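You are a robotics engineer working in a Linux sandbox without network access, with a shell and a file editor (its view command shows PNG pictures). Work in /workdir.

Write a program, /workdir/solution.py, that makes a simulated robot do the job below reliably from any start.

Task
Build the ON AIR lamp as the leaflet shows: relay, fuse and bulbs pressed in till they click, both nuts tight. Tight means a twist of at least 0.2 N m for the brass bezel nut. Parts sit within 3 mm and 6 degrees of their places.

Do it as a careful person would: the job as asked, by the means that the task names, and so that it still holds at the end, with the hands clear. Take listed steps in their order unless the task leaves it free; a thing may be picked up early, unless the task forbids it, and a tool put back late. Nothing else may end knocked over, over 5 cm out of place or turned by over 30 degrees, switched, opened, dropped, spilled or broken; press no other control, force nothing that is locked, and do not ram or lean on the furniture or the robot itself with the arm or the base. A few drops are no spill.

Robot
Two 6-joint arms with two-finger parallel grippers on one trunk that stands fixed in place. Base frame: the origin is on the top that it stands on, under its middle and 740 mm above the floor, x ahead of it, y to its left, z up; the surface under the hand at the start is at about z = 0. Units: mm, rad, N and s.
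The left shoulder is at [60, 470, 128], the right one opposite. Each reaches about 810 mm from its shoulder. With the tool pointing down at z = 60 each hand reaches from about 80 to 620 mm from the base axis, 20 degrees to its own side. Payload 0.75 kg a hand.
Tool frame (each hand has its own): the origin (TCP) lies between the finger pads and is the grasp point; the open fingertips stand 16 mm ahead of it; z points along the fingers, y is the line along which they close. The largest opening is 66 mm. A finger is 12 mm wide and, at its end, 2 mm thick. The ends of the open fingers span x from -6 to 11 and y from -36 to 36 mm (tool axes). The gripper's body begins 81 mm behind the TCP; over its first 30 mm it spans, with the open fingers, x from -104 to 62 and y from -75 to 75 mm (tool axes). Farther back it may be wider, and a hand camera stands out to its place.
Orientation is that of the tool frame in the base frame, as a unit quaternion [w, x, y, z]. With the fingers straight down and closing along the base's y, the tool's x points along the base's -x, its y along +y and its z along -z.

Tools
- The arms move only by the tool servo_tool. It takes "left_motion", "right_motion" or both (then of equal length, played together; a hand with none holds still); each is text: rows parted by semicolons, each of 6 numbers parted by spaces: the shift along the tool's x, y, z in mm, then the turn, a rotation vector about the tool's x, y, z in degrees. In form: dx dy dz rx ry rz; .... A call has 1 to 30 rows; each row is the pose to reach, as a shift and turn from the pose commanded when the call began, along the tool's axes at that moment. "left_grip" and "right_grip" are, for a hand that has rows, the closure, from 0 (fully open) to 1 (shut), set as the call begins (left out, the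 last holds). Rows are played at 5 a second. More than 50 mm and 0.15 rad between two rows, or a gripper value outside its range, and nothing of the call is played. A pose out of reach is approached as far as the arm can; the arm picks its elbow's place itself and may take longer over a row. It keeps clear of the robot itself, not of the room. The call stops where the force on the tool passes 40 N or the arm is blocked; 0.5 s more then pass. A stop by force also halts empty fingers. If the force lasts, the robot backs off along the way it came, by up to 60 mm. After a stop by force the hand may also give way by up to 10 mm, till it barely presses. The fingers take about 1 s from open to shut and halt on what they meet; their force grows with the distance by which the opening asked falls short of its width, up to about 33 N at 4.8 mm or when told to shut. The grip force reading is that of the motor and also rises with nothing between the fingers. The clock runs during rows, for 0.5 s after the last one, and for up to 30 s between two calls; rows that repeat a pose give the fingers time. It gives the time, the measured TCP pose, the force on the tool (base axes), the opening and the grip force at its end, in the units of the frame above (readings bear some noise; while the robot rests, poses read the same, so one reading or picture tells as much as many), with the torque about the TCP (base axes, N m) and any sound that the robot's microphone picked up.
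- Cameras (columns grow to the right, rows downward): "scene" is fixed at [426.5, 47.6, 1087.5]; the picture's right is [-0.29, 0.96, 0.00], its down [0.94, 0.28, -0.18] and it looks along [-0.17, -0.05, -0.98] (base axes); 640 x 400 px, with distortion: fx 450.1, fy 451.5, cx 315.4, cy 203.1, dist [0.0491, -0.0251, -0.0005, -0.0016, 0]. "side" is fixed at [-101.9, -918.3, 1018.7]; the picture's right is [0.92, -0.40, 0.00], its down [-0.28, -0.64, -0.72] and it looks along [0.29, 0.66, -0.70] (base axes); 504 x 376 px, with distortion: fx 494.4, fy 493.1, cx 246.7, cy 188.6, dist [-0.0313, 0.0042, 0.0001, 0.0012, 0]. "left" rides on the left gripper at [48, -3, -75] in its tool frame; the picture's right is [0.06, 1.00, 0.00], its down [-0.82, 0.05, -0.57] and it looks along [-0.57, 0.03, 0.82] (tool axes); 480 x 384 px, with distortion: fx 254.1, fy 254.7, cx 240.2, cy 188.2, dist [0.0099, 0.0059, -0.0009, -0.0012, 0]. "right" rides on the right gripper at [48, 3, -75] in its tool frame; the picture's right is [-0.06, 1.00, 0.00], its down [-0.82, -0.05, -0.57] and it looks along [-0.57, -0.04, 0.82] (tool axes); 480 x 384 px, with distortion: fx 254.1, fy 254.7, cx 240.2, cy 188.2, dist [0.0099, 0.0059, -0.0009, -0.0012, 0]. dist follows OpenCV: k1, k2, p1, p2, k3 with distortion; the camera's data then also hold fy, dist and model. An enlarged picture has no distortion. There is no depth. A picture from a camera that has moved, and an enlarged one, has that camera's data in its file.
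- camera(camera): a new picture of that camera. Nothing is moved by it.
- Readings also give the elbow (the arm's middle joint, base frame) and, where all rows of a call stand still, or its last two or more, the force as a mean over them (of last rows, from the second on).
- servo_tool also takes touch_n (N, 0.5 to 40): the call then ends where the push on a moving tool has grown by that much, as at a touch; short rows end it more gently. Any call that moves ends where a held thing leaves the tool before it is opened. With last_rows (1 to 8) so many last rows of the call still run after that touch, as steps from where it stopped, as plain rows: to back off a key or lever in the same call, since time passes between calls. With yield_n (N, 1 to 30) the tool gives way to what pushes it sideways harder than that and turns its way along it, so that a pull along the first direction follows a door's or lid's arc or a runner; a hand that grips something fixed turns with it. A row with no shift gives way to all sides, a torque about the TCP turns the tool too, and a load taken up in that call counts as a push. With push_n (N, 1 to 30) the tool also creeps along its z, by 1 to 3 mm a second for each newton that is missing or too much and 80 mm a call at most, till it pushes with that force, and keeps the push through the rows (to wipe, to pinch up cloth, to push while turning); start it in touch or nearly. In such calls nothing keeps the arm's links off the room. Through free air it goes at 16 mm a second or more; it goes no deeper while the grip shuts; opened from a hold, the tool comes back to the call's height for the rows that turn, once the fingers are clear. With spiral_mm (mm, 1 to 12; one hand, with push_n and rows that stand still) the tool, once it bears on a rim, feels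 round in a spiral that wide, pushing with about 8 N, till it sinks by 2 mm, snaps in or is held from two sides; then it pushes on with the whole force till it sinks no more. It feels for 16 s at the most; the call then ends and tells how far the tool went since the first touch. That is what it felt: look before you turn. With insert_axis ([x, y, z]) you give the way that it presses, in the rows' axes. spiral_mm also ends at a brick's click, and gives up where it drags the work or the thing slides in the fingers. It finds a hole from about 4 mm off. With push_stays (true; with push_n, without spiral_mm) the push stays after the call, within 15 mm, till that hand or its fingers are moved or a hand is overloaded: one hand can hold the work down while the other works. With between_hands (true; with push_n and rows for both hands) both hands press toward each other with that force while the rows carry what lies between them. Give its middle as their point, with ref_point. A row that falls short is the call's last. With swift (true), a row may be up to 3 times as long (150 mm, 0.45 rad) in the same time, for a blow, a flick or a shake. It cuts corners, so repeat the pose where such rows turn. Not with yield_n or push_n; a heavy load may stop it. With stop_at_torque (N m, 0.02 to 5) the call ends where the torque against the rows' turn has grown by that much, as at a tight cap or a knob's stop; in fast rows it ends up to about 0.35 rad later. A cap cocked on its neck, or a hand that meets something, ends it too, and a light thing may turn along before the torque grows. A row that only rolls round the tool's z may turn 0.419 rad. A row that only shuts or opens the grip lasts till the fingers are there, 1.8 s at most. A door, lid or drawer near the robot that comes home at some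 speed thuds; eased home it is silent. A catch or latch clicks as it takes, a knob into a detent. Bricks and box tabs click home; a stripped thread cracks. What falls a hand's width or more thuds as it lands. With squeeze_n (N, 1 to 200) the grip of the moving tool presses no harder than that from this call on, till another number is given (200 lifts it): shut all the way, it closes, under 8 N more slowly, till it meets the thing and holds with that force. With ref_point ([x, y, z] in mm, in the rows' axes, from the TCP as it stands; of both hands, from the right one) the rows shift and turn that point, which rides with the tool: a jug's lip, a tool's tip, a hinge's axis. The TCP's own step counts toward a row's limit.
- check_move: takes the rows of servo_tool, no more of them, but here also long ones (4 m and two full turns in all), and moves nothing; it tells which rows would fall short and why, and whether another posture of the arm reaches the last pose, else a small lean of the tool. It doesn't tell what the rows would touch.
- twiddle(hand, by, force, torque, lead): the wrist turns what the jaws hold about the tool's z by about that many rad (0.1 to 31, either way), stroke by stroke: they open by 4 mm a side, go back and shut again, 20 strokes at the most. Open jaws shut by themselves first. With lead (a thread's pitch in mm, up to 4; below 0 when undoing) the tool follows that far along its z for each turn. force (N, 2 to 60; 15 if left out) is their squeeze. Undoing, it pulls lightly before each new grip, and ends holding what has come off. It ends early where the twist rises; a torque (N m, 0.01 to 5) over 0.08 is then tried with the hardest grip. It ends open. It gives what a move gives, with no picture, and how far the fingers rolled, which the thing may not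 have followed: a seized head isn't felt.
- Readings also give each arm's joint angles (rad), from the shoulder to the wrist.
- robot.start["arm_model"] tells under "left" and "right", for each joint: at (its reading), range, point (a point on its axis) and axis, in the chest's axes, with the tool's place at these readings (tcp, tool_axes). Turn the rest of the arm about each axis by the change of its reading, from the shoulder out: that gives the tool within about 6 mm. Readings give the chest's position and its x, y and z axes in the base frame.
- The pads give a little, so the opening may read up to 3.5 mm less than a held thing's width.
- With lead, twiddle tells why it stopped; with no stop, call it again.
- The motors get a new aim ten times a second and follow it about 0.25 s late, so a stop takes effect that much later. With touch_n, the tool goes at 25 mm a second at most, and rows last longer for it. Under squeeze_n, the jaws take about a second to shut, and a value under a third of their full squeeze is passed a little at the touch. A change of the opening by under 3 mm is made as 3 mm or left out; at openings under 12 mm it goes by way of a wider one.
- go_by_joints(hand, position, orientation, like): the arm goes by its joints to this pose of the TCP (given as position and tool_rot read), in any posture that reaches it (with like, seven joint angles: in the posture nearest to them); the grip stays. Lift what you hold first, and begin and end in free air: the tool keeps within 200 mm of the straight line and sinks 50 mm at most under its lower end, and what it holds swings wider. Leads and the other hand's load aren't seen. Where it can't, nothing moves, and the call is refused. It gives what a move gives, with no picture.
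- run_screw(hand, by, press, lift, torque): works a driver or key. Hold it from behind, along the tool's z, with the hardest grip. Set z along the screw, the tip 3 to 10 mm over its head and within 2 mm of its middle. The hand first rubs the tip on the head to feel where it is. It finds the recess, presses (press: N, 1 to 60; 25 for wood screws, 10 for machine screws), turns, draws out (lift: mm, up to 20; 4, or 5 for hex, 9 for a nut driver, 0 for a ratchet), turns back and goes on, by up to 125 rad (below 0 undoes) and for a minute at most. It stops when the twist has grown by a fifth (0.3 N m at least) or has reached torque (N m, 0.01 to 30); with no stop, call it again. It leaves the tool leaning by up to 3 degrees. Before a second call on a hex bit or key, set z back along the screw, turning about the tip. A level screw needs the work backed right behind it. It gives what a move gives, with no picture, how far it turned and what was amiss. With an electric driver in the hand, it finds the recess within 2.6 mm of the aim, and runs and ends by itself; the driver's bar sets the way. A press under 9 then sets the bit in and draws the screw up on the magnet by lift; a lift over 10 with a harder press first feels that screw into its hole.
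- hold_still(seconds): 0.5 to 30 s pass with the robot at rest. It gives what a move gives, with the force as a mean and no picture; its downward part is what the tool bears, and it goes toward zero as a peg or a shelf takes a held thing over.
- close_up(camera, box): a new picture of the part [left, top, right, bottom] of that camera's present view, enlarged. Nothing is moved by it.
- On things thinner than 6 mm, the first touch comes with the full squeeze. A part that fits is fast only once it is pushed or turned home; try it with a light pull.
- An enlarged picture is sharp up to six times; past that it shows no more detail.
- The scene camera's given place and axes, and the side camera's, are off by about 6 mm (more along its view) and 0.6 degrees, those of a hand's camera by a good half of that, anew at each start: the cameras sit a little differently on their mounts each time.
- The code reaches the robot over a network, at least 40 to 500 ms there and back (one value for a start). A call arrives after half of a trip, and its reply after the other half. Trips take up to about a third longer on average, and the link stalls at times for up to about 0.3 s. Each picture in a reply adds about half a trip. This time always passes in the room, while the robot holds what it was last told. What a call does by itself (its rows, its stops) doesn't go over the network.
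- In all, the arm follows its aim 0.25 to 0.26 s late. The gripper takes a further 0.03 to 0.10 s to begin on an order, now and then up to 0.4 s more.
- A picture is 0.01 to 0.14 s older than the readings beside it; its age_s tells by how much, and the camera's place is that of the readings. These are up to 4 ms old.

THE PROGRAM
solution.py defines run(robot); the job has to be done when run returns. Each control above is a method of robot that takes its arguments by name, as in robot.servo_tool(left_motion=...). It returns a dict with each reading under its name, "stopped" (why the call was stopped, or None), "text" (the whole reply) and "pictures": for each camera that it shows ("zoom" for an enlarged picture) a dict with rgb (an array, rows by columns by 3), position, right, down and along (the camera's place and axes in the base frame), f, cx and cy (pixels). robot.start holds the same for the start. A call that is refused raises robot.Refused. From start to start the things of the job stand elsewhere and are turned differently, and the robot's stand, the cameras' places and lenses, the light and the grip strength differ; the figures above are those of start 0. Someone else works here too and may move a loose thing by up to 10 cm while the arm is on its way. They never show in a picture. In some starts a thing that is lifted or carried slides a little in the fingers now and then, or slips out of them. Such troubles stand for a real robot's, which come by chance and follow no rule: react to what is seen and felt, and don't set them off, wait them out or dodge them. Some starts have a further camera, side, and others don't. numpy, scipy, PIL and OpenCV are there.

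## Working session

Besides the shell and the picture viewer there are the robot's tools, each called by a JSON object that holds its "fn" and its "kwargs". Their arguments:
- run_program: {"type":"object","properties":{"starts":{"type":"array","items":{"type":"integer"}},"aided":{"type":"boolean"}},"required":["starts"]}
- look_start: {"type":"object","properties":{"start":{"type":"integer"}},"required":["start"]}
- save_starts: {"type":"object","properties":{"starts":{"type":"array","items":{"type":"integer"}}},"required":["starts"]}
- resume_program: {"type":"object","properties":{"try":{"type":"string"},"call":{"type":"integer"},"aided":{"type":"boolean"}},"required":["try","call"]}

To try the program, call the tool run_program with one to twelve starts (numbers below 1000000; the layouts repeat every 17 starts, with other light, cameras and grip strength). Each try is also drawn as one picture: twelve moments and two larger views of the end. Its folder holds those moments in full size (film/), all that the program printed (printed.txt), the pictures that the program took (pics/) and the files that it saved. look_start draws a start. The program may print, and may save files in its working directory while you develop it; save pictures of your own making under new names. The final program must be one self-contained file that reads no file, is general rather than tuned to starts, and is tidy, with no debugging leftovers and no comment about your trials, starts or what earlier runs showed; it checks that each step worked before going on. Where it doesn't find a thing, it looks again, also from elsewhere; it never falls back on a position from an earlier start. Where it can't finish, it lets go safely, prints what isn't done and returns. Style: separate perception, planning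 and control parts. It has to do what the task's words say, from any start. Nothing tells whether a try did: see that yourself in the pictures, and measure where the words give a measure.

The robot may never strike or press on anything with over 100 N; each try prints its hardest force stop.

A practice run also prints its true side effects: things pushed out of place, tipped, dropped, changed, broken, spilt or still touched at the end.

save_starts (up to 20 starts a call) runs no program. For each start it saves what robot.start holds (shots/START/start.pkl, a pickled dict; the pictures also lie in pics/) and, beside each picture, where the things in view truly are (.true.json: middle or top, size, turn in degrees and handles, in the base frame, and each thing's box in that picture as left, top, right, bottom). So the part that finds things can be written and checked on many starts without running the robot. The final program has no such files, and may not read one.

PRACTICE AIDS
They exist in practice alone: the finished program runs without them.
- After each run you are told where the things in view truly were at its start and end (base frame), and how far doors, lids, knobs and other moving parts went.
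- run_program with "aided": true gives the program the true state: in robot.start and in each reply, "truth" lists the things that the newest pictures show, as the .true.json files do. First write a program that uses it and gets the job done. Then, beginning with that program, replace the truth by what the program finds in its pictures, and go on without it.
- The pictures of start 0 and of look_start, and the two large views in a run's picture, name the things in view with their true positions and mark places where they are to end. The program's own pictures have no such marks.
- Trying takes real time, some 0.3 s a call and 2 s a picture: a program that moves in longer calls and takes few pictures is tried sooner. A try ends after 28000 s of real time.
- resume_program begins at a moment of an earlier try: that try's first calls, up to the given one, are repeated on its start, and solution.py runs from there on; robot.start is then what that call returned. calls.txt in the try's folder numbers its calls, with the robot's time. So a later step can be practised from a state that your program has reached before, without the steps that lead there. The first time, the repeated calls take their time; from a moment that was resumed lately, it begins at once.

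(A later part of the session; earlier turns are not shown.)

```bash
cd /workdir; cat src/a_geom.py src/c_kit.py
```

```text
import contextlib
import functools
import itertools

import cv2
import numpy as np
from scipy.spatial import ConvexHull
from scipy.spatial.transform import Rotation

# ======================================================================================
# Geometry: poses are 4 x 4 matrices, lengths in mm, angles in degrees unless noted.
# ======================================================================================

UP = np.array([0.0, 0.0, 1.0])


def unit(v):
    return v / np.maximum(np.linalg.norm(v, axis=-1, keepdims=True), 1e-12)


def pose(position=(0, 0, 0), rotation=None):
    T = np.eye(4)
    T[:3, 3] = position
    if rotation is not None:
        T[:3, :3] = rotation
    return T


def shift(x=0.0, y=0.0, z=0.0):
    return pose((x, y, z))


def turn(x=0.0, y=0.0, z=0.0):
    """The pose that turns by a rotation vector."""
    return pose(rotation=Rotation.from_rotvec([x, y, z], degrees=True).as_matrix())


def from_vector(v):
    """Three shifts and a rotation vector as a pose."""
    return shift(*v[:3]) @ turn(*v[3:6])


def to_vector(T):
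    return np.r_[T[:3, 3], Rotation.from_matrix(T[:3, :3]).as_rotvec(degrees=True)]


def inverse(T):
    return pose(-T[:3, :3].T @ T[:3, 3], T[:3, :3].T)


def apply(T, points):
    return np.asarray(points, float) @ T[:3, :3].T + T[:3, 3]


def moved(T, v):
    """T shifted and turned about its own origin by a six-vector in the outer axes."""
    return pose(T[:3, 3] + v[:3], turn(*v[3:6])[:3, :3] @ T[:3, :3])


def difference(goal, T):
    """The six-vector with which moved() takes T to goal."""
    return np.r_[goal[:3, 3] - T[:3, 3], to_vector(goal @ inverse(T))[3:]]


def frame(position, z_axis, y_hint):
    """The pose with this z axis whose y axis is nearest to the hint."""
    z = unit(np.asarray(z_axis, float))
    x = unit(np.cross(y_hint, z))
    return pose(position, np.stack([x, np.cross(z, x), z], 1))


def angle_between(a, b):
    return float(np.degrees(np.arccos(np.clip(unit(a) @ unit(b), -1, 1))))


def heading(v):
    return float(np.degrees(np.arctan2(v[1], v[0])))


def level(T):
    """A pose without its height and its tilt."""
    return shift(*T[:2, 3]) @ turn(z=heading(T[:3, 0]))


def ring(radius, z, centre=(0, 0), sides=24):
    a = np.arange(sides) * 2 * np.pi / sides
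    return np.stack([centre[0] + radius * np.cos(a), centre[1] + radius * np.sin(a), np.full(sides, z)], 1)


def rectangle(half_x, half_y, z, centre=(0, 0)):
    return np.array([[centre[0] + i * half_x, centre[1] + j * half_y, z]
                     for i, j in ((1, 1), (-1, 1), (-1, -1), (1, -1))], float)


SHARP, SMOOTH, INNER = 0, 1, 2  # An edge shows always, only on the outline, or only within it.


class Shape:
    """A rigid thing as convex solids and the edges that a camera can see on them."""

    def __init__(self):
        self.corners, self.planes, self._edges = [], [], []

    def solid(self, corners):
        corners = np.asarray(corners, float)
        self.corners.append(corners)
        self.planes.append(np.unique(ConvexHull(corners).equations.round(6), axis=0))
        return self

    def edge(self, a, b, normal_1, normal_2, style=SHARP):
        """An edge between two faces."""
        self._edges.append(np.r_[a, b, normal_1, normal_2, style])
        return self

    def mark(self, outline, normal=UP):
        """A closed line on a face: the rim of a hole, or a print."""
        for a, b in zip(outline, np.roll(outline, -1, 0)):
            self.edge(a, b, normal, normal)
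        return self

    def stack(self, outlines, upright=SHARP, ends=SHARP):
        """A convex solid through level outlines, listed from the bottom up."""
        self.solid(np.vstack(outlines))
        following = [np.roll(o, -1, 0) for o in outlines]
        sides = [unit(np.cross(following[k] - outlines[k], outlines[k + 1] - outlines[k]))
                 for k in range(len(outlines) - 1)]
        faces = [np.tile(-UP, (len(outlines[0]), 1))] + sides + [np.tile(UP, (len(outlines[0]), 1))]
        for k, outline in enumerate(outlines):
            for i, corner in enumerate(outline):
                self.edge(corner, following[k][i], faces[k][i], faces[k + 1][i], SMOOTH if 0 < k < len(sides) else ends)
                if k < len(sides):
                    self.edge(corner, outlines[k + 1][i], sides[k][i - 1], sides[k][i], upright)
        return self

    def rounded(self, half_x, half_y, z0, z1, radius):
        """A box with rounded edges."""
        def outline(z, r):
            corners = rectangle(half_x - radius, half_y - radius, z)
            return np.vstack([corner + np.roll(ring(r, 0, sides=8), -2 * k, 0)[:3] for k, corner in enumerate(corners)])
        steps = ((0, 0.05), (0.3, 0.7), (1, 1))
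        self.stack([outline(z0 + radius * rise, radius * share) for rise, share in steps]
                   + [outline(z1 - radius * rise, radius * share) for rise, share in steps[::-1]], SMOOTH, SMOOTH)
        inset = 0.28 * radius
        for edge in Shape().box(half_x - inset, half_y - inset, z0 + inset, z1 - inset).edges:
            step = radius * unit(edge[3:6] - edge[:3])
            self.edge(edge[:3] + step, edge[3:6] - step, edge[6:9], edge[9:12], INNER)
        return self

    def box(self, half_x, half_y, z0, z1, centre=(0, 0)):
        return self.stack([rectangle(half_x, half_y, z, centre) for z in (z0, z1)])

    def lathe(self, profile, centre=(0, 0), sides=24):
        """A solid of revolution through (radius, z) pairs."""
        return self.stack([ring(r, z, centre, sides) for r, z in profile], SMOOTH)

    def block(self, xs, ys, zs):
        """A solid without visible edges, between these bounds."""
        return self.solid(list(itertools.product(xs, ys, zs)))

    def edges(self):
        return np.array(self._edges)

    def cloud(self):
        """Points along the creases of the solids, for collision tests."""
        points = []
        for corners in self.corners:
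            hull = ConvexHull(corners)
            points.append(corners[hull.vertices])
            for face, others in enumerate(hull.neighbors):
                for k, other in enumerate(others):
                    if face < other and hull.equations[face, :3] @ hull.equations[other, :3] < 0.9:
                        a, b = corners[np.delete(hull.simplices[face], k)]
                        count = int(min(np.linalg.norm(b - a) / 3, 10 + np.linalg.norm(b - a) / 12))
                        points.append(np.linspace(a, b, count + 2)[1:-1])
        return np.vstack(points)

    def hides(self, eye, points):
        """Which points lie behind this shape, seen from the eye (all in its own frame)."""
        hidden = np.zeros(len(points), bool)
        rays = points - eye
        end = 1 - 0.4 / np.maximum(np.linalg.norm(rays, axis=1), 1e-6)
        for planes in self.planes:
            start = planes[:, :3] @ eye + planes[:, 3] + 0.03
            slope = rays @ planes[:, :3].T
            slope[np.abs(slope) < 1e-9] = 1e-9
            t = -start / slope
            enter = np.where(slope < 0, t, 0).max(1)
            hidden |= enter < np.minimum(np.where(slope > 0, t, 1).min(1), end)
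        return hidden

    def clearance(self, points):
        """Lower bound of each point's distance from this shape; negative inside."""
        return np.min([(points @ p[:, :3].T + p[:, 3]).max(1) for p in self.planes], axis=0)


# ======================================================================================
# The kit. The world frame lies on the table under the middle of the lamp's base: x points
# away from the reader of the letters, y along the lamp toward the O, z up.
# ======================================================================================

MAT_TOP, BASE_TOP, STUD_TOP, HOLDER_TOP = 10.0, 26.0, 92.0, 24.0
MAT_CENTRE, MAT_HALF = (85.0, 0.0), (160.0, 400.0)
STUDS = (158.0, -158.0)
CELLS = (120.0, 72.0, 24.0, -24.0, -72.0, -120.0)
LETTER_CELLS = {"O": 120.0, "N": 72.0, "A": -24.0, "I": -72.0, "R": -120.0}
RELAY_SOCKET, FUSE_SOCKET = (12.0, 24.0), (-14.0, 24.0)
HOLDERS = [(185.0, side * y) for side in (1, -1) for y in (260.0, 310.0, 360.0)]
RELAY_HOLDER = (120.0, 235.0)
RAILS = ((203.0, 96.0), (203.0, -96.0))


def make_board():
    """The mat with its holders and rails."""
    board = Shape().mark(rectangle(*MAT_HALF, MAT_TOP, MAT_CENTRE))
    for centre in HOLDERS:
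        board.box(17, 17, MAT_TOP, HOLDER_TOP, centre).mark(ring(5.6, HOLDER_TOP, centre))
    board.box(17, 17, MAT_TOP, HOLDER_TOP, RELAY_HOLDER)
    for centre in RAILS:
        board.solid(np.vstack([rectangle(35, 4, z, centre) for z in (MAT_TOP, MAT_TOP + 8)]))
    return board


def make_base():
    base = Shape().box(40, 175, MAT_TOP, BASE_TOP)
    for y in LETTER_CELLS.values():
        base.mark(ring(8.1, BASE_TOP + 0.1, (0, y))).mark(ring(4.95, BASE_TOP + 0.1, (0, y)))
    base.mark(ring(4.5, BASE_TOP, FUSE_SOCKET)).mark(rectangle(5.2, 7.2, BASE_TOP, RELAY_SOCKET))
    for y in STUDS:
        base.lathe([(2.8, BASE_TOP), (2.9, STUD_TOP - 1), (2.0, STUD_TOP)], (0, y), sides=12)
    return base


def make_grid():
    grid = Shape().box(29, 146, 0, 40)
    for y in CELLS:
        grid.mark(rectangle(25, 22, 40, (0, y)))
    for y in STUDS:
        grid.box(14, 12, 0, 43, (0, y)).mark(ring(3.65, 43, (0, y)))
    return grid


def make_bezel():
    bezel = Shape().box(29, 172, 0, 8)
    for y in LETTER_CELLS.values():
        bezel.mark(rectangle(22.4, 20.4, 8, (0, y)))
    for y in STUDS:
        bezel.mark(ring(3.7, 8, (0, y)))
    return bezel


# The letters as strokes through (up, right) points on the lens's face.
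STROKES = {
    "O": [[(13, -3.9), (13, 3.9), (7.8, 9.1), (-7.8, 9.1), (-13, 3.9), (-13, -3.9), (-7.8, -9.1), (7.8, -9.1),
           (13, -3.9)]],
    "N": [[(-13, -9.1), (13, -9.1), (-13, 9.1), (13, 9.1)]],
    "A": [[(-12.6, -10.2), (13, 0), (-12.6, 10.2)], [(-4.7, -6), (-4.7, 6)]],
    "I": [[(13, 0), (-13, 0)]],
    "R": [[(-13, -7.7), (13, -7.7), (13, 3.9), (9.1, 8.6), (3.4, 8.6), (-0.4, 3.9), (-0.4, -7.7)],
          [(-0.4, 1.5), (-13, 9.1)]]}
FACE_SCALE, FACE_HALF = 10, 17
FLANGE_BOTTOM, FLANGE_TOP, LENS_TOP, LETTER_TOP = 6.5, 9.4, 20.5, 22.0


def letter_mask(letter):
    """The letter as a picture; rows run along the lens's x, columns along its y."""
    mask = np.zeros((2 * FACE_HALF * FACE_SCALE + 1,) * 2, np.uint8)
    for stroke in STROKES[letter]:
        points = np.array(stroke, float) * (1, -1)
            along = unit(b - a)
            across = 2.35 * along[::-1] * (1, -1)
            a, b = a - 2.1 * along, b + 2.1 * along
            corners = (np.array([a + across, b + across, b - across, a - across]) + FACE_HALF) * FACE_SCALE
            cv2.fillConvexPoly(mask, np.round(corners[:, ::-1]).astype(np.int32), 1)
    return mask


def make_lens(letter=None):
    lens = Shape().box(24.3, 20.7, 0, FLANGE_BOTTOM).box(27.4, 23.4, FLANGE_BOTTOM, FLANGE_TOP)
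    lens.box(20.8, 18.6, FLANGE_TOP, LENS_TOP)
    if letter:
        for contour in cv2.findContours(letter_mask(letter), cv2.RETR_LIST, cv2.CHAIN_APPROX_NONE)[0]:
            outline = cv2.approxPolyDP(contour, 5, True)[:, 0, ::-1] / FACE_SCALE - FACE_HALF
            lens.mark(np.c_[outline, np.full(len(outline), LETTER_TOP)])
    return lens


def make_bulb():
    bulb = Shape().lathe([(4.6, 0), (4.6, 8)]).lathe([(7, 8), (7, 16)])
    return bulb.lathe([(7, 16), (9.05, 21.1), (9.05, 31), (7.3, 35.5), (3.6, 38.1), (0.5, 38.7)])


def make_fuse():
    return Shape().lathe([(3.5, 0), (4.25, 0.8), (4.25, 8.7)]).lathe([(7.05, 8.7), (7.05, 27.7), (6, 28.8)])


def make_relay():
    return Shape().rounded(4.7, 6.9, 0, 10, 0.8).rounded(8.5, 11, 9, 35, 1.2)


def make_nut():
    return Shape().lathe([(6.3, 0), (6.3, 4)]).lathe([(12.6, 4), (12.6, 13)]).mark(ring(3.25, 13))


class Kind:
    """A kind of part. Its frame lies at the end that goes in first, with z up when it is fitted."""

    def __init__(self, name, shape, count, middle, colours=(), rests=(), period=360.0):
        """middle is the height of its body's middle; rests are (turn, that middle's height, odds) as it may lie."""
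        self.name, self.shape, self.count, self.middle = name, shape, count, middle
        self.colours, self.rests, self.period = colours, rests, period
        self.height = max(corners[:, 2].max() for corners in shape.corners)


BOARD = Kind("board", make_board(), 1, 20.0)
BASE = Kind("base", make_base(), 1, 20.0, period=180.0)
GRID = Kind("grid", make_grid(), 1, 20.0, period=180.0)
BEZEL = Kind("bezel", make_bezel(), 1, 4.0)
BULB = Kind("bulb", make_bulb(), 5, 26.5, ("white",), [(turn(y=90), 9, 1), (turn(), 28, 0.85)], 0.0)
FUSE = Kind("fuse", make_fuse(), 1, 19.0, ("orange",),
            [(turn(y=90), 7, 1), (turn(), 19, 0.85), (turn(y=180), 10, 0.85)], 0.0)
RELAY = Kind("relay", make_relay(), 1, 22.0, ("blue",),
             [(turn(y=90), 8.5, 1), (turn(x=90), 11, 1), (turn(), 22, 0.85), (turn(y=180), 13, 0.9)], 180.0)
NUT = Kind("nut", make_nut(), 2, 8.5, ("brass", "white"),
           [(turn(), 8.5, 1), (turn(y=180), 4.5, 0.95), (turn(y=80), 11, 0.9), (turn(y=40), 8, 0.9)], 0.0)
LENS = Kind("lens", make_lens(), 5, 15.0, ("red",), [(turn(), 15, 1)], 180.0)
LETTERED = {letter: make_lens(letter) for letter in STROKES}
LETTER_MASKS = {letter: letter_mask(letter) for letter in STROKES}
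PINS, PARTS, FRAMES = (RELAY, FUSE, BULB), (LENS, RELAY, FUSE, NUT, BULB), (BASE, GRID, BEZEL)


class Seat:
    """Where a part belongs: a pose on the base or, for a lens, on the grid.

    The part begins to enter at the height entry over that pose, and it stays there by itself from the height safe.
    """

    def __init__(self, kind, place, entry, safe, letter=None):
        self.kind, self.T, self.entry, self.safe, self.letter = kind, shift(*place), entry, safe, letter
        self.carrier = GRID if kind is LENS else BASE

    def __str__(self):
        return f"{self.kind.name} {self.letter}" if self.letter else self.kind.name


# The leaflet's steps. Within one the order is free; inner places come first, as they are harder to reach.
STEPS = [[Seat(RELAY, (*RELAY_SOCKET, BASE_TOP - 9), 9, 6), Seat(FUSE, (*FUSE_SOCKET, BASE_TOP - 8.7), 8.7, 5)],
         [Seat(BULB, (0, LETTER_CELLS[letter], BASE_TOP - 8), 8, 4.5) for letter in "ANIOR"],
         [Seat(GRID, (0, 0, BASE_TOP), STUD_TOP - BASE_TOP, 4)],
         [Seat(LENS, (0, LETTER_CELLS[letter], 40 - FLANGE_BOTTOM), FLANGE_BOTTOM, 4, letter) for letter in "ANIOR"],
         [Seat(BEZEL, (0, 0, BASE_TOP + 43), STUD_TOP - BASE_TOP - 43, 4)],
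         [Seat(NUT, (0, y, BASE_TOP + 51), STUD_TOP - BASE_TOP - 51, 10) for y in STUDS]]
THREAD = 6.0  # A nut slides down its stud to this height over its seat.


def ground(point, things=()):
    """The height of the table, the mat or the highest of these frames under a point."""
    z = MAT_TOP if (np.abs(np.asarray(point[:2]) - MAT_CENTRE) < MAT_HALF).all() else 0.0
    for thing in things:
        corner = thing.shape.corners[0].max(0)
        if thing.kind in FRAMES and (np.abs(apply(inverse(thing.T), point)[:2]) < corner[:2]).all():
            z = max(z, thing.T[2, 3] + corner[2])
    return z
```

```bash
cd /workdir; cat src/g_plan.py
```

```text
# ======================================================================================
# Planning, part 1: the hand, the room around it, and ways through that room.
# ======================================================================================

WIDEST, FINGERTIP, PAD_MIDDLE = 66.0, 16.3, 2.0
DOWN = turn(y=180)
FINGER = ((FINGERTIP, -3, 8, 2.8), (0, -6, 12.5, 8.7), (-46, -12, 28, 22), (-82, -15, 28, 22))  # z, x, x, thickness
PALM = (Shape().block((-18, 30), (-76, 76), (-108, -79)).block((25, 64), (-26, 26), (-112, -69))
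        .block((-124, -30), (-26, 26), (-146, -96)).block((-38, 38), (-42, 42), (-235, -108)))
FLOOR = Shape().block((-400, 500), (-900, 900), (-50, 0)).block(
    *[(c - h, c + h) for c, h in zip(MAT_CENTRE, MAT_HALF)], (-10, MAT_TOP))
LEAFLET = Shape().solid([(x, y, z) for y in (-218, 218) for x, z in ((257, 0), (407, 262), (430, 0))])
OUTSKIRTS = Shape().block((-60, 220), (470, 700), (0, 105)).block((-60, 220), (-700, -470), (0, 105))


@functools.lru_cache(None)
def fingers(opening, grown=0.0):
    """Both fingers at an opening, as a kind of thing in the tool frame."""
    shape = Shape()
    for side in (1, -1):
        shape.solid([(x, side * (opening / 2 + y), z + grown) for z, x0, x1, thickness in FINGER
                     for x in (x0 - grown, x1 + grown) for y in (-grown, thickness + grown)])
    return Kind("fingers", shape, 1, 0.0)


class Room:
    """Obstacles, given as (shape, pose) pairs."""

    def __init__(self, placed):
        self.planes, bounds = [], []
        for shape, T in placed:
            for corners, planes in zip(shape.corners, shape.planes):
                normals = planes[:, :3] @ T[:3, :3].T
                self.planes.append((normals.T, planes[:, 3] - normals @ T[:3, 3]))
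                bounds.append([apply(T, corners).min(0), apply(T, corners).max(0)])
        self.low, self.high = np.array(bounds).transpose(1, 0, 2)
        self.points = np.vstack([apply(T, shape.cloud) for shape, T in placed])

    def clearance(self, shape, T, enough=10.0):
        """The least distance between a shape at this pose and the obstacles, if it is under enough."""
        points, least = apply(T, shape.cloud), enough
        low, high = points.min(0) - enough, points.max(0) + enough
        close = np.flatnonzero(((self.low < high) & (self.high > low)).all(1))
        for k in close:
            inside = points[((points > self.low[k] - enough) & (points < self.high[k] + enough)).all(1)]
            if len(inside):
                least = min(least, (inside @ self.planes[k][0] + self.planes[k][1]).max(1).min())
        if len(close) and least > 0:
            inside = self.points[((self.points > low) & (self.points < high)).all(1)]
            if len(inside):
                least = min(least, shape.clearance(apply(inverse(T), inside)).min())
        return least


GROUND, CLUTTER = Room([(FLOOR, np.eye(4))]), Room([(OUTSKIRTS, np.eye(4))])


def posture(arm, T):
    """The joint angles for a tool pose and a cost for how awkward they are; infinite if out of reach."""
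    q = arm.calibration.joints(T)
    if q is None or (np.abs(q - arm.chain.limits.mean(1)) > np.diff(arm.chain.limits)[:, 0] / 2 - 0.07).any():
        return None, np.inf
    stretch = np.linalg.norm(T[:3, 3] - arm.chain.lengths[2] * T[:3, 2] - arm.shoulder)
    roll, bend, twist = np.degrees(np.abs(q[3:]))
    if stretch > 588 or bend < 14 or roll > 140:
        return None, np.inf
    return q, (max(stretch - 500, 0) / 90) ** 2 + (max(35 - bend, 0) / 25) ** 2 + 0.3 * (roll / 90) ** 2 \
        + 0.2 * (twist / 170) ** 4


class Space:
    """Where the hands may go among these things."""

    def __init__(self, arms, things):
        self.arms, self.things = arms, things
        robot = Shape().lathe([(60, 0), (60, 900)], arms[0].calibration.base[:2, 3], sides=12)
        for arm in arms:
            robot.lathe([(108, 0), (108, 210)], arm.shoulder[:2], sides=16)
        self.room = Room([(thing.shape, thing.T) for thing in things] + [(LEAFLET, np.eye(4)), (robot, np.eye(4))])

    def palm_cost(self, T):
        clearance = min(self.room.clearance(PALM, T, 16), GROUND.clearance(PALM, T, 16))
        return np.inf if clearance < 5 else (16 - clearance) / 25 + 1.5 * (CLUTTER.clearance(PALM, T, 1) < 0)

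    def free(self, T, opening, held=None, margin=5.0):
        """Whether the hand, and a part held at a pose in the tool frame, keep clear of everything."""
        bodies = [(fingers(round(opening)).shape, T), (PALM, T)] + ([(held.shape, T @ held.T)] if held else [])
        return all(room.clearance(shape, at, margin) >= margin for shape, at in bodies for room in (GROUND, self.room))

    def raised(self, arm, T, height):
        """Joint angles with the tool that much higher, and drawn in or out as far as its reach needs."""
        inward = unit((arm.shoulder - T[:3, 3]) * (1, 1, 0))
        for pull in (0, 15, 30, -30, 60, -60, 100):
            q, _ = posture(arm, shift(*(height * UP + pull * inward)) @ T)
            if q is not None:
                return [q]
        return []

    def way(self, arm, q, held=None):
        """Joint angles through which the arm gets to q without touching anything, or None."""
        start, goal = arm.tool, arm.calibration.tool(q)
        least = [next((m for m in (20.0, 10.0, 4.0, 1.0) if self.free(T, arm.width, held, m + 1)), -20.0)
                 for T in (start, goal)]
        folded = [np.r_[end[0], np.radians([-5, 75, 0, 95]), end[5]] for end in (arm.q, q)]
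        ways = [[]] + [self.raised(arm, start, max(z - start[2, 3], 0)) + via
                       + self.raised(arm, goal, max(z - goal[2, 3], 0))
                       for z, via in ((110, []), (150, []), (200, []), (260, []), (200, [np.mean(folded, 0)]),
                                      (200, folded), (280, folded))]
        for way in ways:
            stops = [arm.q] + way + [q]
            if all(self.free(T, arm.width, held, min([12.0] + [
                    max(m, 0.25 * np.linalg.norm(difference(T, end)[:3]) + min(m, 0))
                    for m, end in zip(least, (start, goal))]))
                   for a, b in zip(stops, stops[1:]) for T in poses_between(arm, a, b)):
                return way + [q]
        return None

    def way_to_view(self, arm, target, distance, cost_of_view):
        """The way to joint angles at which the hand's camera looks at a point, or None.

        cost_of_view takes the camera's pose and the joint angles.
        """
        seat, options = arm.calibration.seat(), []
        for yaw, lean in itertools.product(range(0, 360, 20), (-35, -15, 0, 15)):
            camera = turn(z=yaw) @ turn(y=180 + lean) @ pose(rotation=seat[:3, :3])
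            camera[:3, 3] = target - distance * camera[:3, 2]
            q, cost = posture(arm, camera @ inverse(seat))
            if q is not None:
                options.append((cost + cost_of_view(camera, q), q, camera))
        for _, q, camera in sorted(options, key=lambda option: option[0]):
            T, rim = camera @ inverse(seat), ring(8, 0, sides=4) + target
            blocked = any(thing.shape.hides(apply(inverse(thing.T), camera[:3, 3]), apply(inverse(thing.T), rim)).sum() > 2
                          for thing in self.things if thing.shape.clearance(apply(inverse(thing.T), [target]))[0] > 1)
            if not blocked and self.free(T, WIDEST, margin=12) and CLUTTER.clearance(PALM, T, 1) > 0:
                way = self.way(arm, q)
                if way:
                    return way
        return None


def view_cost(arm, earlier, slant, leeway):
    """A cost for camera poses: near this slant, well apart from earlier views, and not far for the arm."""
    def cost(camera, q):
        apart = min([angle_between(camera[:3, 2], view.T[:3, 2]) for view in earlier] + [50])
        return (50 - apart) / 10 + ((angle_between(camera[:3, 2], -UP) - slant) / leeway) ** 2 \
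            + 0.15 * np.abs(q - arm.q).sum()
    return cost


def poses_between(arm, a, b):
    """Tool poses, about a finger's width apart, as the joints turn evenly from a to b."""
    count = int(np.abs(b - a) @ (500, 500, 400, 200, 200, 120) / 30) + 1
    return (arm.calibration.tool(a + (b - a) * k / count) for k in range(1, count + 1))


# ======================================================================================
# Planning, part 2: how to hold a part, and in which legs to bring it to its place.
# ======================================================================================

class Hold:
    """A way to hold a part: the tool's pose in the part's frame, and the width between the pads."""

    def __init__(self, G, width, lean, cost):
        self.G, self.width, self.lean, self.cost = G, width, lean, cost


def side_holds(width, spins, half, low, high, floor, heights, leans, centre=0.0):
    """Holds on two opposite faces, or lines, that span +- half across the part and low to high along it.

    The fingertips stay above floor. Each inner list is one hold at ever smaller depths in the fingers.
    """
    face = np.array(list(itertools.product(np.linspace(-1, 1, 13) * min(half, 12), [0], np.linspace(low, high, 21))))
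    tips = [(x, 0, FINGERTIP) for x in FINGER[0][1:3]]
    for spin, height, lean, flip in itertools.product(spins, heights, leans, (0, 180)):
        depths, middle = [], PAD_MIDDLE if lean or half else 0.0
        for depth in (0, 4, 7, 9, 10.5, 12, 13.5, 15):
            G = shift(z=height) @ turn(y=180 + lean) @ turn(z=flip) @ shift(-middle, 0, -depth)
            x, _, z = apply(inverse(G), face).T
            touch = np.c_[x, z][(z < FINGERTIP - 0.5) & (z > -8) & (np.abs(x - PAD_MIDDLE) < 5 + 0.2 * (FINGERTIP - z))]
            spread = np.sqrt(touch.var(0).sum()) if len(touch) > 3 else 0.0
            if apply(G, tips)[:, 2].min() >= floor and spread > 1.2:
                depths.append(Hold(shift(y=centre) @ turn(z=spin) @ G, width, lean, 2.5 / spread + 0.02 * depth))
        yield sorted(depths, key=lambda hold: hold.cost)


def end_holds(length):
    """Holds on the two ends of a part that lies too close to something for any other."""
    for spin, side in itertools.product((0, 90), (90, -90)):
        yield [Hold(shift(z=length / 2) @ turn(z=spin) @ turn(x=side) @ shift(-PAD_MIDDLE, 0, -depth), length, 180, 2.5)
               for depth in (9, 11)]


PIN_LEANS = (0, 20, 35, 45, 55, 65, 90, 115)
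HOLDS = {BULB: [*side_holds(18.1, [0], 0, 21, 31, 10, (24, 26.5, 29), PIN_LEANS), *end_holds(38.7)],
         FUSE: [*side_holds(14.1, [0], 0, 9.5, 27.5, 10.5, (17, 20, 23), PIN_LEANS), *end_holds(28.8)],
         RELAY: [*side_holds(21.6, [0], 8, 9.5, 34.5, 11, (22, 26), PIN_LEANS),
                 *side_holds(16.6, [90], 10.5, 9.5, 34.5, 11, (22, 26), PIN_LEANS), *end_holds(34.8)],
         NUT: [*side_holds(25.2, [0], 0, 4.5, 12.5, 2.4, (8.5,), (0, 20, 35, 50)),
               *side_holds(25.2, [0], 0, 4.5, 12.5, -9, (8.5,), (70, 90, 130))],
         LENS: [*side_holds(41.6, [90, 270], 18, 10, 20.5, 10.6, (16,), (0, 12, 25)),
                *side_holds(37.2, [0, 180], 20, 10, 20.5, 10.6, (16,), (0, 12, 25))],
         GRID: [*side_holds(58, [90, 270], 146, 0, 40, 12, (30,), (0, 12, 25))],
         BEZEL: [*side_holds(58, [90, 270], 172, 0, 8, 0.5, (4.5,), (0, 12, 25), centre=4.0)]}


def alike(part, T):
    """The poses in which a part looks just as it does at T."""
    if not part.kind.period:
        level = np.cross(UP, T[:3, 2])
        T = frame(T[:3, 3], T[:3, 2], level if np.linalg.norm(level) > 0.1 else (0, 1, 0))
    period = 360.0 if part.letter in ("A", "R") else part.kind.period or 15.0
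    return [T @ SPINS[int(spin)] for spin in np.arange(0, 360, period)]


SPINS = {spin: turn(z=spin) for spin in range(0, 360, 15)}


class Stance:
    """An arm with a hold on a part that is at a pose."""

    def __init__(self, arm, hold, T, gap, cost):
        self.arm, self.hold, self.T, self.gap, self.cost = arm, hold, T, gap, cost

    @property
    def tool(self):
        return self.T @ self.hold.G

    @property
    def opening(self):
        return min(self.hold.width + 2 * self.gap, WIDEST)


class Planner(Space):
    """Plans for one part among the other things."""

    def __init__(self, arms, things, part):
        super().__init__(arms, [thing for thing in things if thing is not part])
        self.part = part

    def stance(self, arm, hold, poses, gaps):
        """The best stance with this hold on the part at one of these poses, or None."""
        options = []
        for T in poses:
            tool = T @ hold.G
            tilt, slope = np.degrees([np.arccos(np.clip(-tool[2, 2], -1, 1)), np.arcsin(min(abs(tool[2, 1]), 1))])
            if tilt < 68 and slope < 33 and GROUND.clearance(fingers(round(hold.width)).shape, tool, 2) > 0.7:
                options.append((posture(arm, tool)[1] + 0.5 * (tilt / 62) ** 4 + (slope / 18) ** 2, T, tool))
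        best = None
        for cost, T, tool in sorted(options, key=lambda option: option[0]):
            if not cost < (best.cost if best else np.inf):
                break
            for gap, toll in gaps:
                shape = fingers(round(min(hold.width + 2 * gap, WIDEST))).shape
                clearance = min(self.room.clearance(shape, shift(*lift * way_out(tool)) @ tool, 3) for lift in (0, 8))
                if clearance > min(0.3 * gap, 1.5) and GROUND.clearance(shape, tool, 2) > 0.5:
                    total = cost + toll + 0.1 * (3 - clearance) + self.palm_cost(tool)
                    if total < (best.cost if best else np.inf):
                        best = Stance(arm, hold, T, gap, total)
                    break
        return best

    def take(self, arm, hold, T):
        return self.stance(arm, hold, alike(self.part, T), ((7, 0.0), (4, 0.15), (2.5, 0.5), (1.5, 1.2)))

    def put(self, arm, hold, T):
        return self.stance(arm, hold, alike(self.part, T), ((7, 0.0), (4, 0.1), (2.5, 0.3)))

    def upright(self, point, tip, opening, at_work):
        """An arm, the one at work if that will do, and its pose straight down with a tip of the tool at a point."""
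        options = []
        for arm, yaw in itertools.product(self.arms, range(0, 360, 15)):
            tool = shift(*point) @ turn(z=yaw) @ DOWN @ shift(*-np.asarray(tip))
            q, cost = posture(arm, tool)
            if q is not None and self.free(tool, opening, margin=1.0):
                options.append((cost + 0.7 * (arm is not at_work) + 0.1 * abs(q[5] - arm.q[5]), arm, tool))
        return min(options, key=lambda option: option[0])[1:] if options else None

    def takes(self, T):
        """For each kind of hold, the deepest stance in which the part can be taken at T; the best first."""
        found = [next(filter(None, (self.take(arm, hold, T) for hold in depths)), None)
                 for arm in self.arms if np.linalg.norm(T[:3, 3] - arm.shoulder) < 760
                 for depths in HOLDS[self.part.kind]]
        return sorted(filter(None, found), key=lambda take: take.cost + take.hold.cost)

    def leg(self, takes, put, bound=np.inf):
        """The best (cost, take, put) under a bound; put(take) gives the stance at the goal."""
        best = (bound, None, None)
        for take in takes:
            if take.cost + take.hold.cost >= best[0]:
                break
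            end = put(take)
            if end and take.cost + take.hold.cost + end.cost < best[0]:
                best = (take.cost + take.hold.cost + end.cost, take, end)
        return best

    def stopovers(self, first, goal):
        """For the handiest free spots, the poses in which the first arm may lay the part down on its way."""
        part, spots = self.part, []
        radius = np.linalg.norm(part.shape.cloud - (0, 0, part.kind.middle), axis=1).max()
        plot = Shape().lathe([(radius, 1), (radius, 20)], sides=8)

        def strain(arm, point, easy=430):
            return (max(np.linalg.norm((point - arm.shoulder)[:2]) - easy, 0) / 100) ** 2
        for x, y in itertools.product((-125, -30, 20, 75, 110, 145), range(-360, 361, 30)):
            spot = np.array([x, y, ground((x, y))])
            if self.room.clearance(plot, shift(*spot), 14) >= 14:
                onward = min(strain(arm, spot) + strain(arm, goal[:3, 3], 520) for arm in self.arms)
                spots.append((strain(first, spot) + onward + np.linalg.norm(spot - part.middle) / 1000
                              + 0.5 * (spot[2] == 0), tuple(spot)))
        for _, spot in sorted(spots)[:6]:
            yield [shift(*spot) @ shift(z=height) @ turn(z=yaw) @ rest @ shift(z=-part.kind.middle)
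                   for rest, height, odds in part.kind.rests if odds == 1
                   for yaw in range(0, 360, 30) if part.kind.period or not yaw or abs(rest[2, 2]) < 0.5]

    def plan(self, goal):
        """The next leg toward the goal as (take, put, whether that is the goal), or None."""
        ends = {}

        def put(take):
            key = (take.arm, take.hold)
            if key not in ends:
                fits = take.hold.lean <= (50 if self.part.kind is NUT else 70)
                ends[key] = self.put(take.arm, take.hold, goal) if fits else None
            return ends[key]
        takes = self.takes(self.part.T)
        cost, take, end = self.leg(takes, put)
        best, fallback = (cost, take, end, True), None
        for poses in self.stopovers(takes[0].arm, goal) if takes and cost > 5 and self.part.kind in PARTS else ():
            for T in poses:
                first = self.leg(takes[:12], lambda take: self.put(take.arm, take.hold, T), best[0] - 2)
                if first[1]:
                    fallback = fallback or first
                    second = self.leg(self.takes(T), put, best[0] - first[0] - 1)
                    if second[1]:
                        best = (first[0] + second[0] + 1, first[1], first[2], False)
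                    if best[0] < 6:
                        break
            if not best[3]:
                break
        if not best[1] and fallback:
            best = fallback + (False,)
        self.cost = best[0]  # DEV
        return best[1:] if best[1] else None


def way_out(tool):
    """The direction nearest to straight up in which the open fingers slide off a part."""
    return unit(UP - tool[2, 1] * tool[:3, 1])
```

```bash
cd /workdir; cat src/e_arm.py src/f_motion.py
```

```text
# ======================================================================================
# Control, part 1: kinematics and calibration of one arm.
# ======================================================================================

JOINTS = [0, 1, 3, 4, 5, 6]


def about_y(a):
    c, s = np.cos(a), np.sin(a)
    return np.array([[c, 0, s], [0, 1, 0], [-s, 0, c]])


def about_z(a):
    c, s = np.cos(a), np.sin(a)
    return np.array([[c, -s, 0], [s, c, 0], [0, 0, 1]])


class Chain:
    """The nominal arm in the robot's base frame; joint angles are in radians."""

    def __init__(self, model, chest):
        points, at = np.array(model["point"])[JOINTS], np.array(model["at"])[JOINTS]
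        self.shoulder = points[1] + chest
        self.sense = np.sign(model["axis"][0][2])
        self.limits = np.array(model["range"])[JOINTS]
        upper = points[2] - points[1]
        self.lengths = [np.linalg.norm(v) for v in (upper, points[4] - points[2], model["tcp"] - points[4])]
        self.crank = np.arctan2(upper @ about_z(self.sense * at[0])[:, 0], upper[2]) - at[1]

    def links(self, q):
        """The tool's pose, a point on each joint's axis, and the axes."""
        plane = about_z(self.sense * q[0])
        forearm = plane @ about_y(q[1] + q[2])
        rolled = forearm @ about_z(self.sense * q[3])
        tool = rolled @ about_y(q[4]) @ about_z(self.sense * q[5])
        elbow = self.shoulder + self.lengths[0] * (plane @ about_y(q[1] + self.crank))[:, 2]
        wrist = elbow + self.lengths[1] * forearm[:, 2]
        axes = [self.sense * UP, plane[:, 1], plane[:, 1], self.sense * forearm[:, 2], rolled[:, 1],
                self.sense * tool[:, 2]]
        points = [self.shoulder, self.shoulder, elbow, wrist, wrist, wrist]
        return pose(wrist + self.lengths[2] * tool[:, 2], tool), np.array(points), np.array(axes)

    def forward(self, q):
        return self.links(q)[0]

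    def jacobian(self, q):
        tool, points, axes = self.links(q)
        return np.vstack([np.cross(axes, tool[:3, 3] - points).T, axes.T])

    def solve(self, T):
        """Joint angles, with the elbow up and the wrist bent down, or None if T is too far."""
        reach = T[:3, 3] - self.lengths[2] * T[:3, 2] - self.shoulder
        a, b, c = self.lengths[0], self.lengths[1], np.linalg.norm(reach)
        if not abs(a - b) + 1 < c < a + b - 0.1:
            return None
        swing, slope = np.arctan2(reach[1], reach[0]), np.arccos(reach[2] / c)
        upper = slope - np.arccos((a * a + c * c - b * b) / (2 * a * c))
        fore = slope + np.arccos((b * b + c * c - a * a) / (2 * b * c))
        rest = (about_z(swing) @ about_y(fore)).T @ T[:3, :3]
        return np.array([self.sense * swing, upper - self.crank, fore - upper + self.crank,
                         self.sense * np.arctan2(rest[1, 2], rest[0, 2]), np.arccos(np.clip(rest[2, 2], -1, 1)),
                         self.sense * np.arctan2(rest[2, 1], -rest[2, 0])])

    def weight_torques(self, q):
        """Rough torque (N m) of the arm's own weight on each joint."""
        tool, points, axes = self.links(q)
        middles = ((points[1] + points[2]) / 2, (points[2] + points[3]) / 2, (points[3] + tool[:3, 3]) / 2)
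        torques = np.zeros(6)
        for middle, kilograms, last in zip(middles, (0.8, 1.0, 0.7), (2, 3, 5)):
            lever = middle - points[:last]
            torques[:last] += kilograms * 9.81e-3 * (lever[:, 0] * axes[:last, 1] - lever[:, 1] * axes[:last, 0])
        return torques


class Calibration:
    """Where the hand and its camera truly are in the world, given the joint readings.

    Unknowns: the place of the arm's foot (6), the joints' zero offsets (6), their give under the
    arm's weight (6) and the seat of the camera on the hand (6).
    """

    SPREAD = np.r_[15, 15, 8, 0.5, 0.5, 1.0, 1.0, 0.7, 1.0, 2.5, 2.0, 4.0,
                   0.01, 0.1, 0.2, 0.3, 0.3, 0.01, 4, 4, 4, 0.4, 0.4, 0.4]

    def __init__(self, chain, base, mount):
        self.chain, self.base, self.mount = chain, base, mount
        self.x, self.covariance = np.zeros(24), np.diag(self.SPREAD ** 2)
        self.sightings, self.slopes = [], []

    def foot(self, x):
        return self.base @ shift(300, 0, 0) @ from_vector(x[:6]) @ shift(-300, 0, 0)

    def slack(self, q, x):
        return np.radians(x[6:12] + x[12:18] * self.chain.weight_torques(q))

    def seat(self, x=None):
        """The camera's pose in the tool frame."""
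        return moved(self.mount, (self.x if x is None else x)[18:])

    def tool(self, q, x=None):
        x = self.x if x is None else x
        return self.foot(x) @ self.chain.forward(q + self.slack(q, x))

    def camera(self, q, x=None):
        return self.tool(q, x) @ self.seat(x)

    def joints(self, T):
        """The readings at which the tool truly has this world pose, or None."""
        q = self.chain.solve(inverse(self.foot(self.x)) @ T)
        return None if q is None else q - self.slack(q - np.radians(self.x[6:12]), self.x)

    def camera_slope(self, q, x):
        T = self.camera(q, x)
        return np.stack([difference(self.camera(q, x + d), T) for d in np.eye(24) * 0.01], 1) / 0.01

    def doubt(self, q):
        """Spread of the camera's place (mm) and of its turn (degrees) at these readings."""
        J = self.camera_slope(q, self.x)
        variance = np.diag(J @ self.covariance @ J.T)
        return np.sqrt(variance[:3].max()), np.sqrt(variance[3:].max())

    def add(self, q, T, covariance):
        """Takes in one camera pose that was measured in the world."""
        floor = np.diag(np.r_[np.full(3, 0.15), np.full(3, 0.04)] ** 2)
        self.sightings.append((q, T, np.linalg.inv(covariance + floor)))
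        self.update()

    def update(self):
        kept = self.slopes if len(self.slopes) > 4 else []
        self.slopes = kept + [self.camera_slope(q, self.x) for q, _, _ in self.sightings[len(kept):]]
        for tolerance in (1e4, 100.0, 15.0, 15.0):
            matrix = np.diag(self.SPREAD ** -2.0)
            vector = -matrix @ self.x
            for J, (q, T, information) in zip(self.slopes, self.sightings):
                error = difference(T, self.camera(q))
                weighted = J.T @ information / (1 + error @ information @ error / tolerance)
                matrix, vector = matrix + weighted @ J, vector + weighted @ error
            self.covariance = np.linalg.inv(matrix)
            self.x = self.x + self.covariance @ vector


# ======================================================================================
# Control, part 2: moving the soft arms. Each joint trails its command by a sag and by a
# friction band, so the commands lead the wanted angles by what the readings have shown.
# ======================================================================================

class Setback(Exception):
    """A step did not work; the caller looks again and tries anew."""


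def quaternion(T):
    x, y, z, w = Rotation.from_matrix(T[:3, :3]).as_quat()
    return [float(w), float(x), float(y), float(z)]


JOINT_GRAIN, JOINT_SCATTER = np.radians(0.03), np.radians(0.12)
STIFFNESS = np.array([80.0, 265.0, 265.0, 67.0, 67.0, 9.5])  # N m for each radian that a joint trails.


class Trail:
    """How far each joint's command must lead it: an offset, a share of its load, and its friction."""

    def __init__(self, chain):
        self.chain = chain
        self.terms = np.radians([[0, 0, 0.13], [0, -0.13, 0.66], [0, -0.16, 0.38],
                                 [0, -0.5, 0.1], [0, -0.3, 0.2], [0, 0, 0.17]])
        spread = np.radians([[0.03, 0, 0.05], [0.2, 0.04, 0.15], [0.15, 0.06, 0.1],
                             [0.05, 0.5, 0.05], [0.05, 0.3, 0.07], [0.05, 0, 0.07]])
        self.covariance = np.array([np.diag(row ** 2) for row in spread])

    def features(self, q, way):
        return np.stack([np.ones(6), self.chain.weight_torques(q), way * np.ones(6)], 1)

    def lead(self, q, way=0.0):
        return (self.terms * self.features(q, way)).sum(1)

    def learn(self, q, way, lead):
        for j, f in enumerate(self.features(q, way)):
            if way[j]:
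                self.covariance[j, 0, 0] += np.radians(0.02) ** 2
                gain = self.covariance[j] @ f / (f @ self.covariance[j] @ f + JOINT_SCATTER ** 2)
                self.terms[j] += gain * np.clip(lead[j] - self.terms[j] @ f, -0.008, 0.008)
                self.covariance[j] -= np.outer(gain, f @ self.covariance[j])


class Arm:
    """The state of one arm: what it reads and what it was told."""

    def __init__(self, name, start):
        self.name, self.side = name, 1 if name == "left" else -1
        self.chain = Chain(start["arm_model"][name], np.array(start["chest position"]))
        self.trail = Trail(self.chain)
        self.read(start)
        self.aim, self.aim_known = self.q + self.trail.lead(self.q), False
        mount = inverse(self.chain.forward(self.q)) @ View(start["pictures"][name]).given
        self.calibration = Calibration(self.chain, np.eye(4), mount)

    def read(self, reply):
        """Takes in a reply; the joint angles are sharpened with the finer reading of the tool's place."""
        self.all_joints = np.array(reply[self.name + "_joint angles"], float)
        q = self.all_joints[JOINTS]
        w, x, y, z = reply[self.name + "_tool_rot"]
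        read = pose(reply[self.name + "_position"], Rotation.from_quat([x, y, z, w]).as_matrix())
        weights = np.r_[np.full(3, 1 / 0.12), np.full(3, 1 / np.radians(0.06))]
        error = difference(read, self.chain.forward(q))
        J = self.chain.jacobian(q) * weights[:, None]
        self.q = q + np.linalg.solve(J.T @ J + np.eye(6) / 0.0005 ** 2,
                                     J.T @ (weights * np.r_[error[:3], np.radians(error[3:])]))
        self.width = float(reply[self.name + "_grip_width"])
        self.force = np.array(reply[self.name + "_wrist_force"], float)
        self.torque = np.array(reply[self.name + "_ft_torque"], float)

    @property
    def tool(self):
        return self.calibration.tool(self.q)

    @property
    def shoulder(self):
        return apply(self.calibration.base, self.chain.shoulder)

    @property
    def roll(self):
        """The last joint's angle about the tool's z, in degrees."""
        return np.degrees(self.chain.sense * self.q[5])

    def joints(self, T):
        q = self.calibration.joints(T)
        if q is None:
            raise Setback("a pose is out of reach")
        return q

    def commands(self, path):
        """The commands that draw the joints along a path of angles, and the way each turns last."""
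        aims, before, way = [], self.q, np.zeros(6)
        for q in path:
            moving = np.abs(q - before) > JOINT_GRAIN
            way, before = np.where(moving, np.sign(q - before), way), np.where(moving, q, before)
            aims.append(before + self.trail.lead(before, way))
        return aims, way

    def correction(self, goal, weights, point):
        """The joint step toward a pose that turns as few joints as it can, since each adds scatter."""
        tool = self.tool
        error = difference(goal @ shift(*point), tool @ shift(*point)) * weights
        J = np.stack([difference(self.calibration.tool(self.q + d) @ shift(*point), tool @ shift(*point))
                      for d in np.eye(6) * 1e-3], 1) * 1e3 * weights[:, None]
        best = (np.inf, None)
        for chosen in list(itertools.product((False, True), repeat=6))[1:]:
            part, step = J[:, chosen], np.zeros(6)
            step[list(chosen)] = np.linalg.solve(part.T @ part + 100 * np.eye(sum(chosen)), part.T @ error)
            cost = ((error - J @ step) ** 2).sum() + 0.25 * ((part * JOINT_SCATTER) ** 2).sum()
            best = min(best, (cost, step), key=lambda pair: pair[0])
        return best[1], np.linalg.norm(error)

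    def pushing(self, T, point, force):
        """The command with which the tool, held up at T, pushes straight down with a point that rides with it."""
        q, tool = self.joints(T), self.calibration.tool
        torques = force * np.array([apply(tool(q) - tool(q + d), point)[2] for d in np.eye(6) * 1e-3])
        return q + self.trail.lead(q, 0.5 * np.tanh(torques / 0.3)) + torques / STIFFNESS

    def rows(self, aims):
        to_command = inverse(self.chain.forward(self.aim))
        return ";".join(" ".join(f"{v:.3f}" for v in to_vector(to_command @ self.chain.forward(aim)))
                        for aim in aims)


class Rig:
    """Both arms and the cameras."""

    def __init__(self, robot):
        self.robot, self.clicks = robot, 0
        self.arms = [Arm(name, robot.start) for name in ("left", "right")]

    def call(self, tool, **arguments):
        try:
            self.reply = getattr(self.robot, tool)(**arguments)
        except self.robot.Refused as refusal:
            raise Setback(f"{tool} was refused: {refusal}")
        for arm in self.arms:
            arm.read(self.reply)
        self.clicks += any(line.startswith("heard") and ("snap" in line or "click" in line)
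                           for line in self.reply["text"].splitlines())
        dev_call(self, tool, arguments)  # DEV
        return self.reply

    def play(self, arm, aims, grip=None, **options):
        """Sends one arm its commands, joint angles for each row; gives why it was stopped, or None."""
        count = int(np.abs(aims[0] - arm.aim)[:5].max() / 0.05)
        aims = list(np.linspace(arm.aim, aims[0], count + 2)[1:-1]) + list(aims)
        if grip is not None:
            options[arm.name + "_grip"] = float(np.clip(1 - grip / WIDEST, 0, 1))
        for first in range(0, len(aims), 30):
            part = aims[first:first + 30]
            stopped = self.call("servo_tool", **{arm.name + "_motion": arm.rows(part)}, **options)["stopped"]
            arm.aim = part[-1]
            if stopped or "push_n" in options:
                arm.aim, arm.aim_known = arm.q, False
                self.resume(arm)
            if stopped:
                return stopped
        return None

    def resume(self, arm):
        """After a call that set its own commands, gives the arm one that the program knows, where it stands."""
        if not arm.aim_known:
            aim, before = arm.q + arm.trail.lead(arm.q), arm.tool
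            T = arm.chain.forward(aim)
            with contextlib.suppress(Setback):
                self.call("go_by_joints", hand=arm.name, position=[float(v) for v in T[:3, 3]],
                          orientation=quaternion(T), like=[float(v) for v in arm.all_joints])
                arm.aim, arm.aim_known = aim, True
            dev_note("resume", arm.aim_known, difference(arm.tool, before)[:3])  # DEV

    def follow(self, arm, path, free=True, **options):
        """Draws an arm along a path of joint angles; in free air the trail is learnt from it."""
        (aims, way), before = arm.commands(path), arm.q
        stopped = self.play(arm, aims + aims[-1:], **options)
        if stopped:
            raise Setback(f"the arm was stopped: {stopped}")
        if np.abs(arm.q - arm.aim).max() > 0.08:
            arm.aim_known = False
            self.resume(arm)
            raise Setback("the arm fell short of its way")
        if free and arm.aim_known:
            arm.trail.learn(arm.q, way * (way * (arm.q - before) > 3 * JOINT_GRAIN), arm.aim - arm.q)

    def glide(self, arm, goal, stride=20.0, **options):
        """Moves the tool along a straight line."""
        v = difference(goal, arm.tool)
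        count = int(np.ceil(max(np.linalg.norm(v[:3]) / stride, np.linalg.norm(v[3:]) / 4, 1)))
        self.follow(arm, [arm.joints(moved(arm.tool, v * k / count)) for k in range(1, count + 1)], **options)

    def settle(self, arm, goal, tolerance, point, weights=(1, 1, 0.6, 0.4, 0.4, 0.4), tries=12):
        """Corrects the tool until a point that rides with it is where the goal has it; gives the error left."""
        extra = np.zeros(6)
        for attempt in range(tries + 1):
            (step, error), before = arm.correction(goal, np.array(weights), point), arm.q
            if error < tolerance * (1 + 0.05 * attempt) or attempt == tries:
                SETTLES.append((attempt, error))  # DEV
                return error
            extra = extra * (extra * step > 0)
            stopped = self.play(arm, [arm.q + step + arm.trail.lead(arm.q, np.sign(step)) + extra])
            if stopped:
                raise Setback(f"the arm was stopped: {stopped}")
            stuck = np.abs(arm.q - before) < 0.4 * np.abs(step)
            extra = stuck * np.clip(extra + np.sign(step) * 0.7 * JOINT_SCATTER, -0.008, 0.008)

    def push(self, arm, T, point, force):
        """Builds up a push straight down, or takes it off."""
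        aim = arm.pushing(T, point, force)
        self.play(arm, list(np.linspace(arm.aim, aim, 4)[1:]) + [aim] * 2)

    def swing(self, arm, stops, **options):
        """Turns the joints evenly from one set of angles to the next."""
        path = []
        for a, b in zip([arm.q] + stops, stops):
            tools = [arm.chain.forward(a + share * (b - a)) for share in np.linspace(0, 1, 13)]
            steps = np.array([difference(T, before) for before, T in zip(tools, tools[1:])])
            pace = max(np.linalg.norm(steps[:, :3], axis=1).max() / 32, np.linalg.norm(steps[:, 3:], axis=1).max() / 6)
            count = int(np.ceil(12 * pace * 1.2)) + 1
            ease = np.interp(np.arange(1, count + 1) / count, [0, 0.15, 0.85, 1], [0, 0.09, 0.91, 1])
            path += [a + share * (b - a) for share in ease]
        self.follow(arm, path, **options)

    def grip(self, arm, width):
        """Sets the opening while the arm stands still."""
        self.play(arm, [arm.aim] * 3, grip=width)

    def roll(self, arm, angle, stride, **options):
        """Turns the hand about its own axis by the last joint alone; gives why it was stopped, or None."""
        step = np.eye(6)[5] * arm.chain.sense * np.radians(angle)
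        count = int(np.ceil(abs(angle) / stride))
        return self.play(arm, [arm.aim + step * min(k / count, 1) for k in range(1, count + 3)], **options)

    def picture(self, camera, box=None):
        if box is None:
            return self.robot.camera(camera=camera)["pictures"][camera]
        return self.robot.close_up(camera=camera, box=[int(v) for v in box])["pictures"]["zoom"]


TRAILS, SETTLES = [], []  # DEV
def dev_call(rig, tool, arguments):  # DEV
    rig.count = getattr(rig, "count", 0) + 1  # DEV
    extra = [l for l in rig.reply["text"].split("\n") if not l.startswith(("left_", "right_", "chest", "time_s", "left joints", "right joints", "stops so far"))]  # DEV
    far = [(a.name, np.degrees(a.q).round(0), np.degrees(a.aim - a.q).round(1)) for a in rig.arms if tool == "hold_still" and np.abs(a.aim - a.q).max() > 0.05]  # DEV
    if extra or far: print("   [%.0f %s] %s %s" % (rig.reply["time_s"], tool, " | ".join(extra)[:400], far or ""))  # DEV
```

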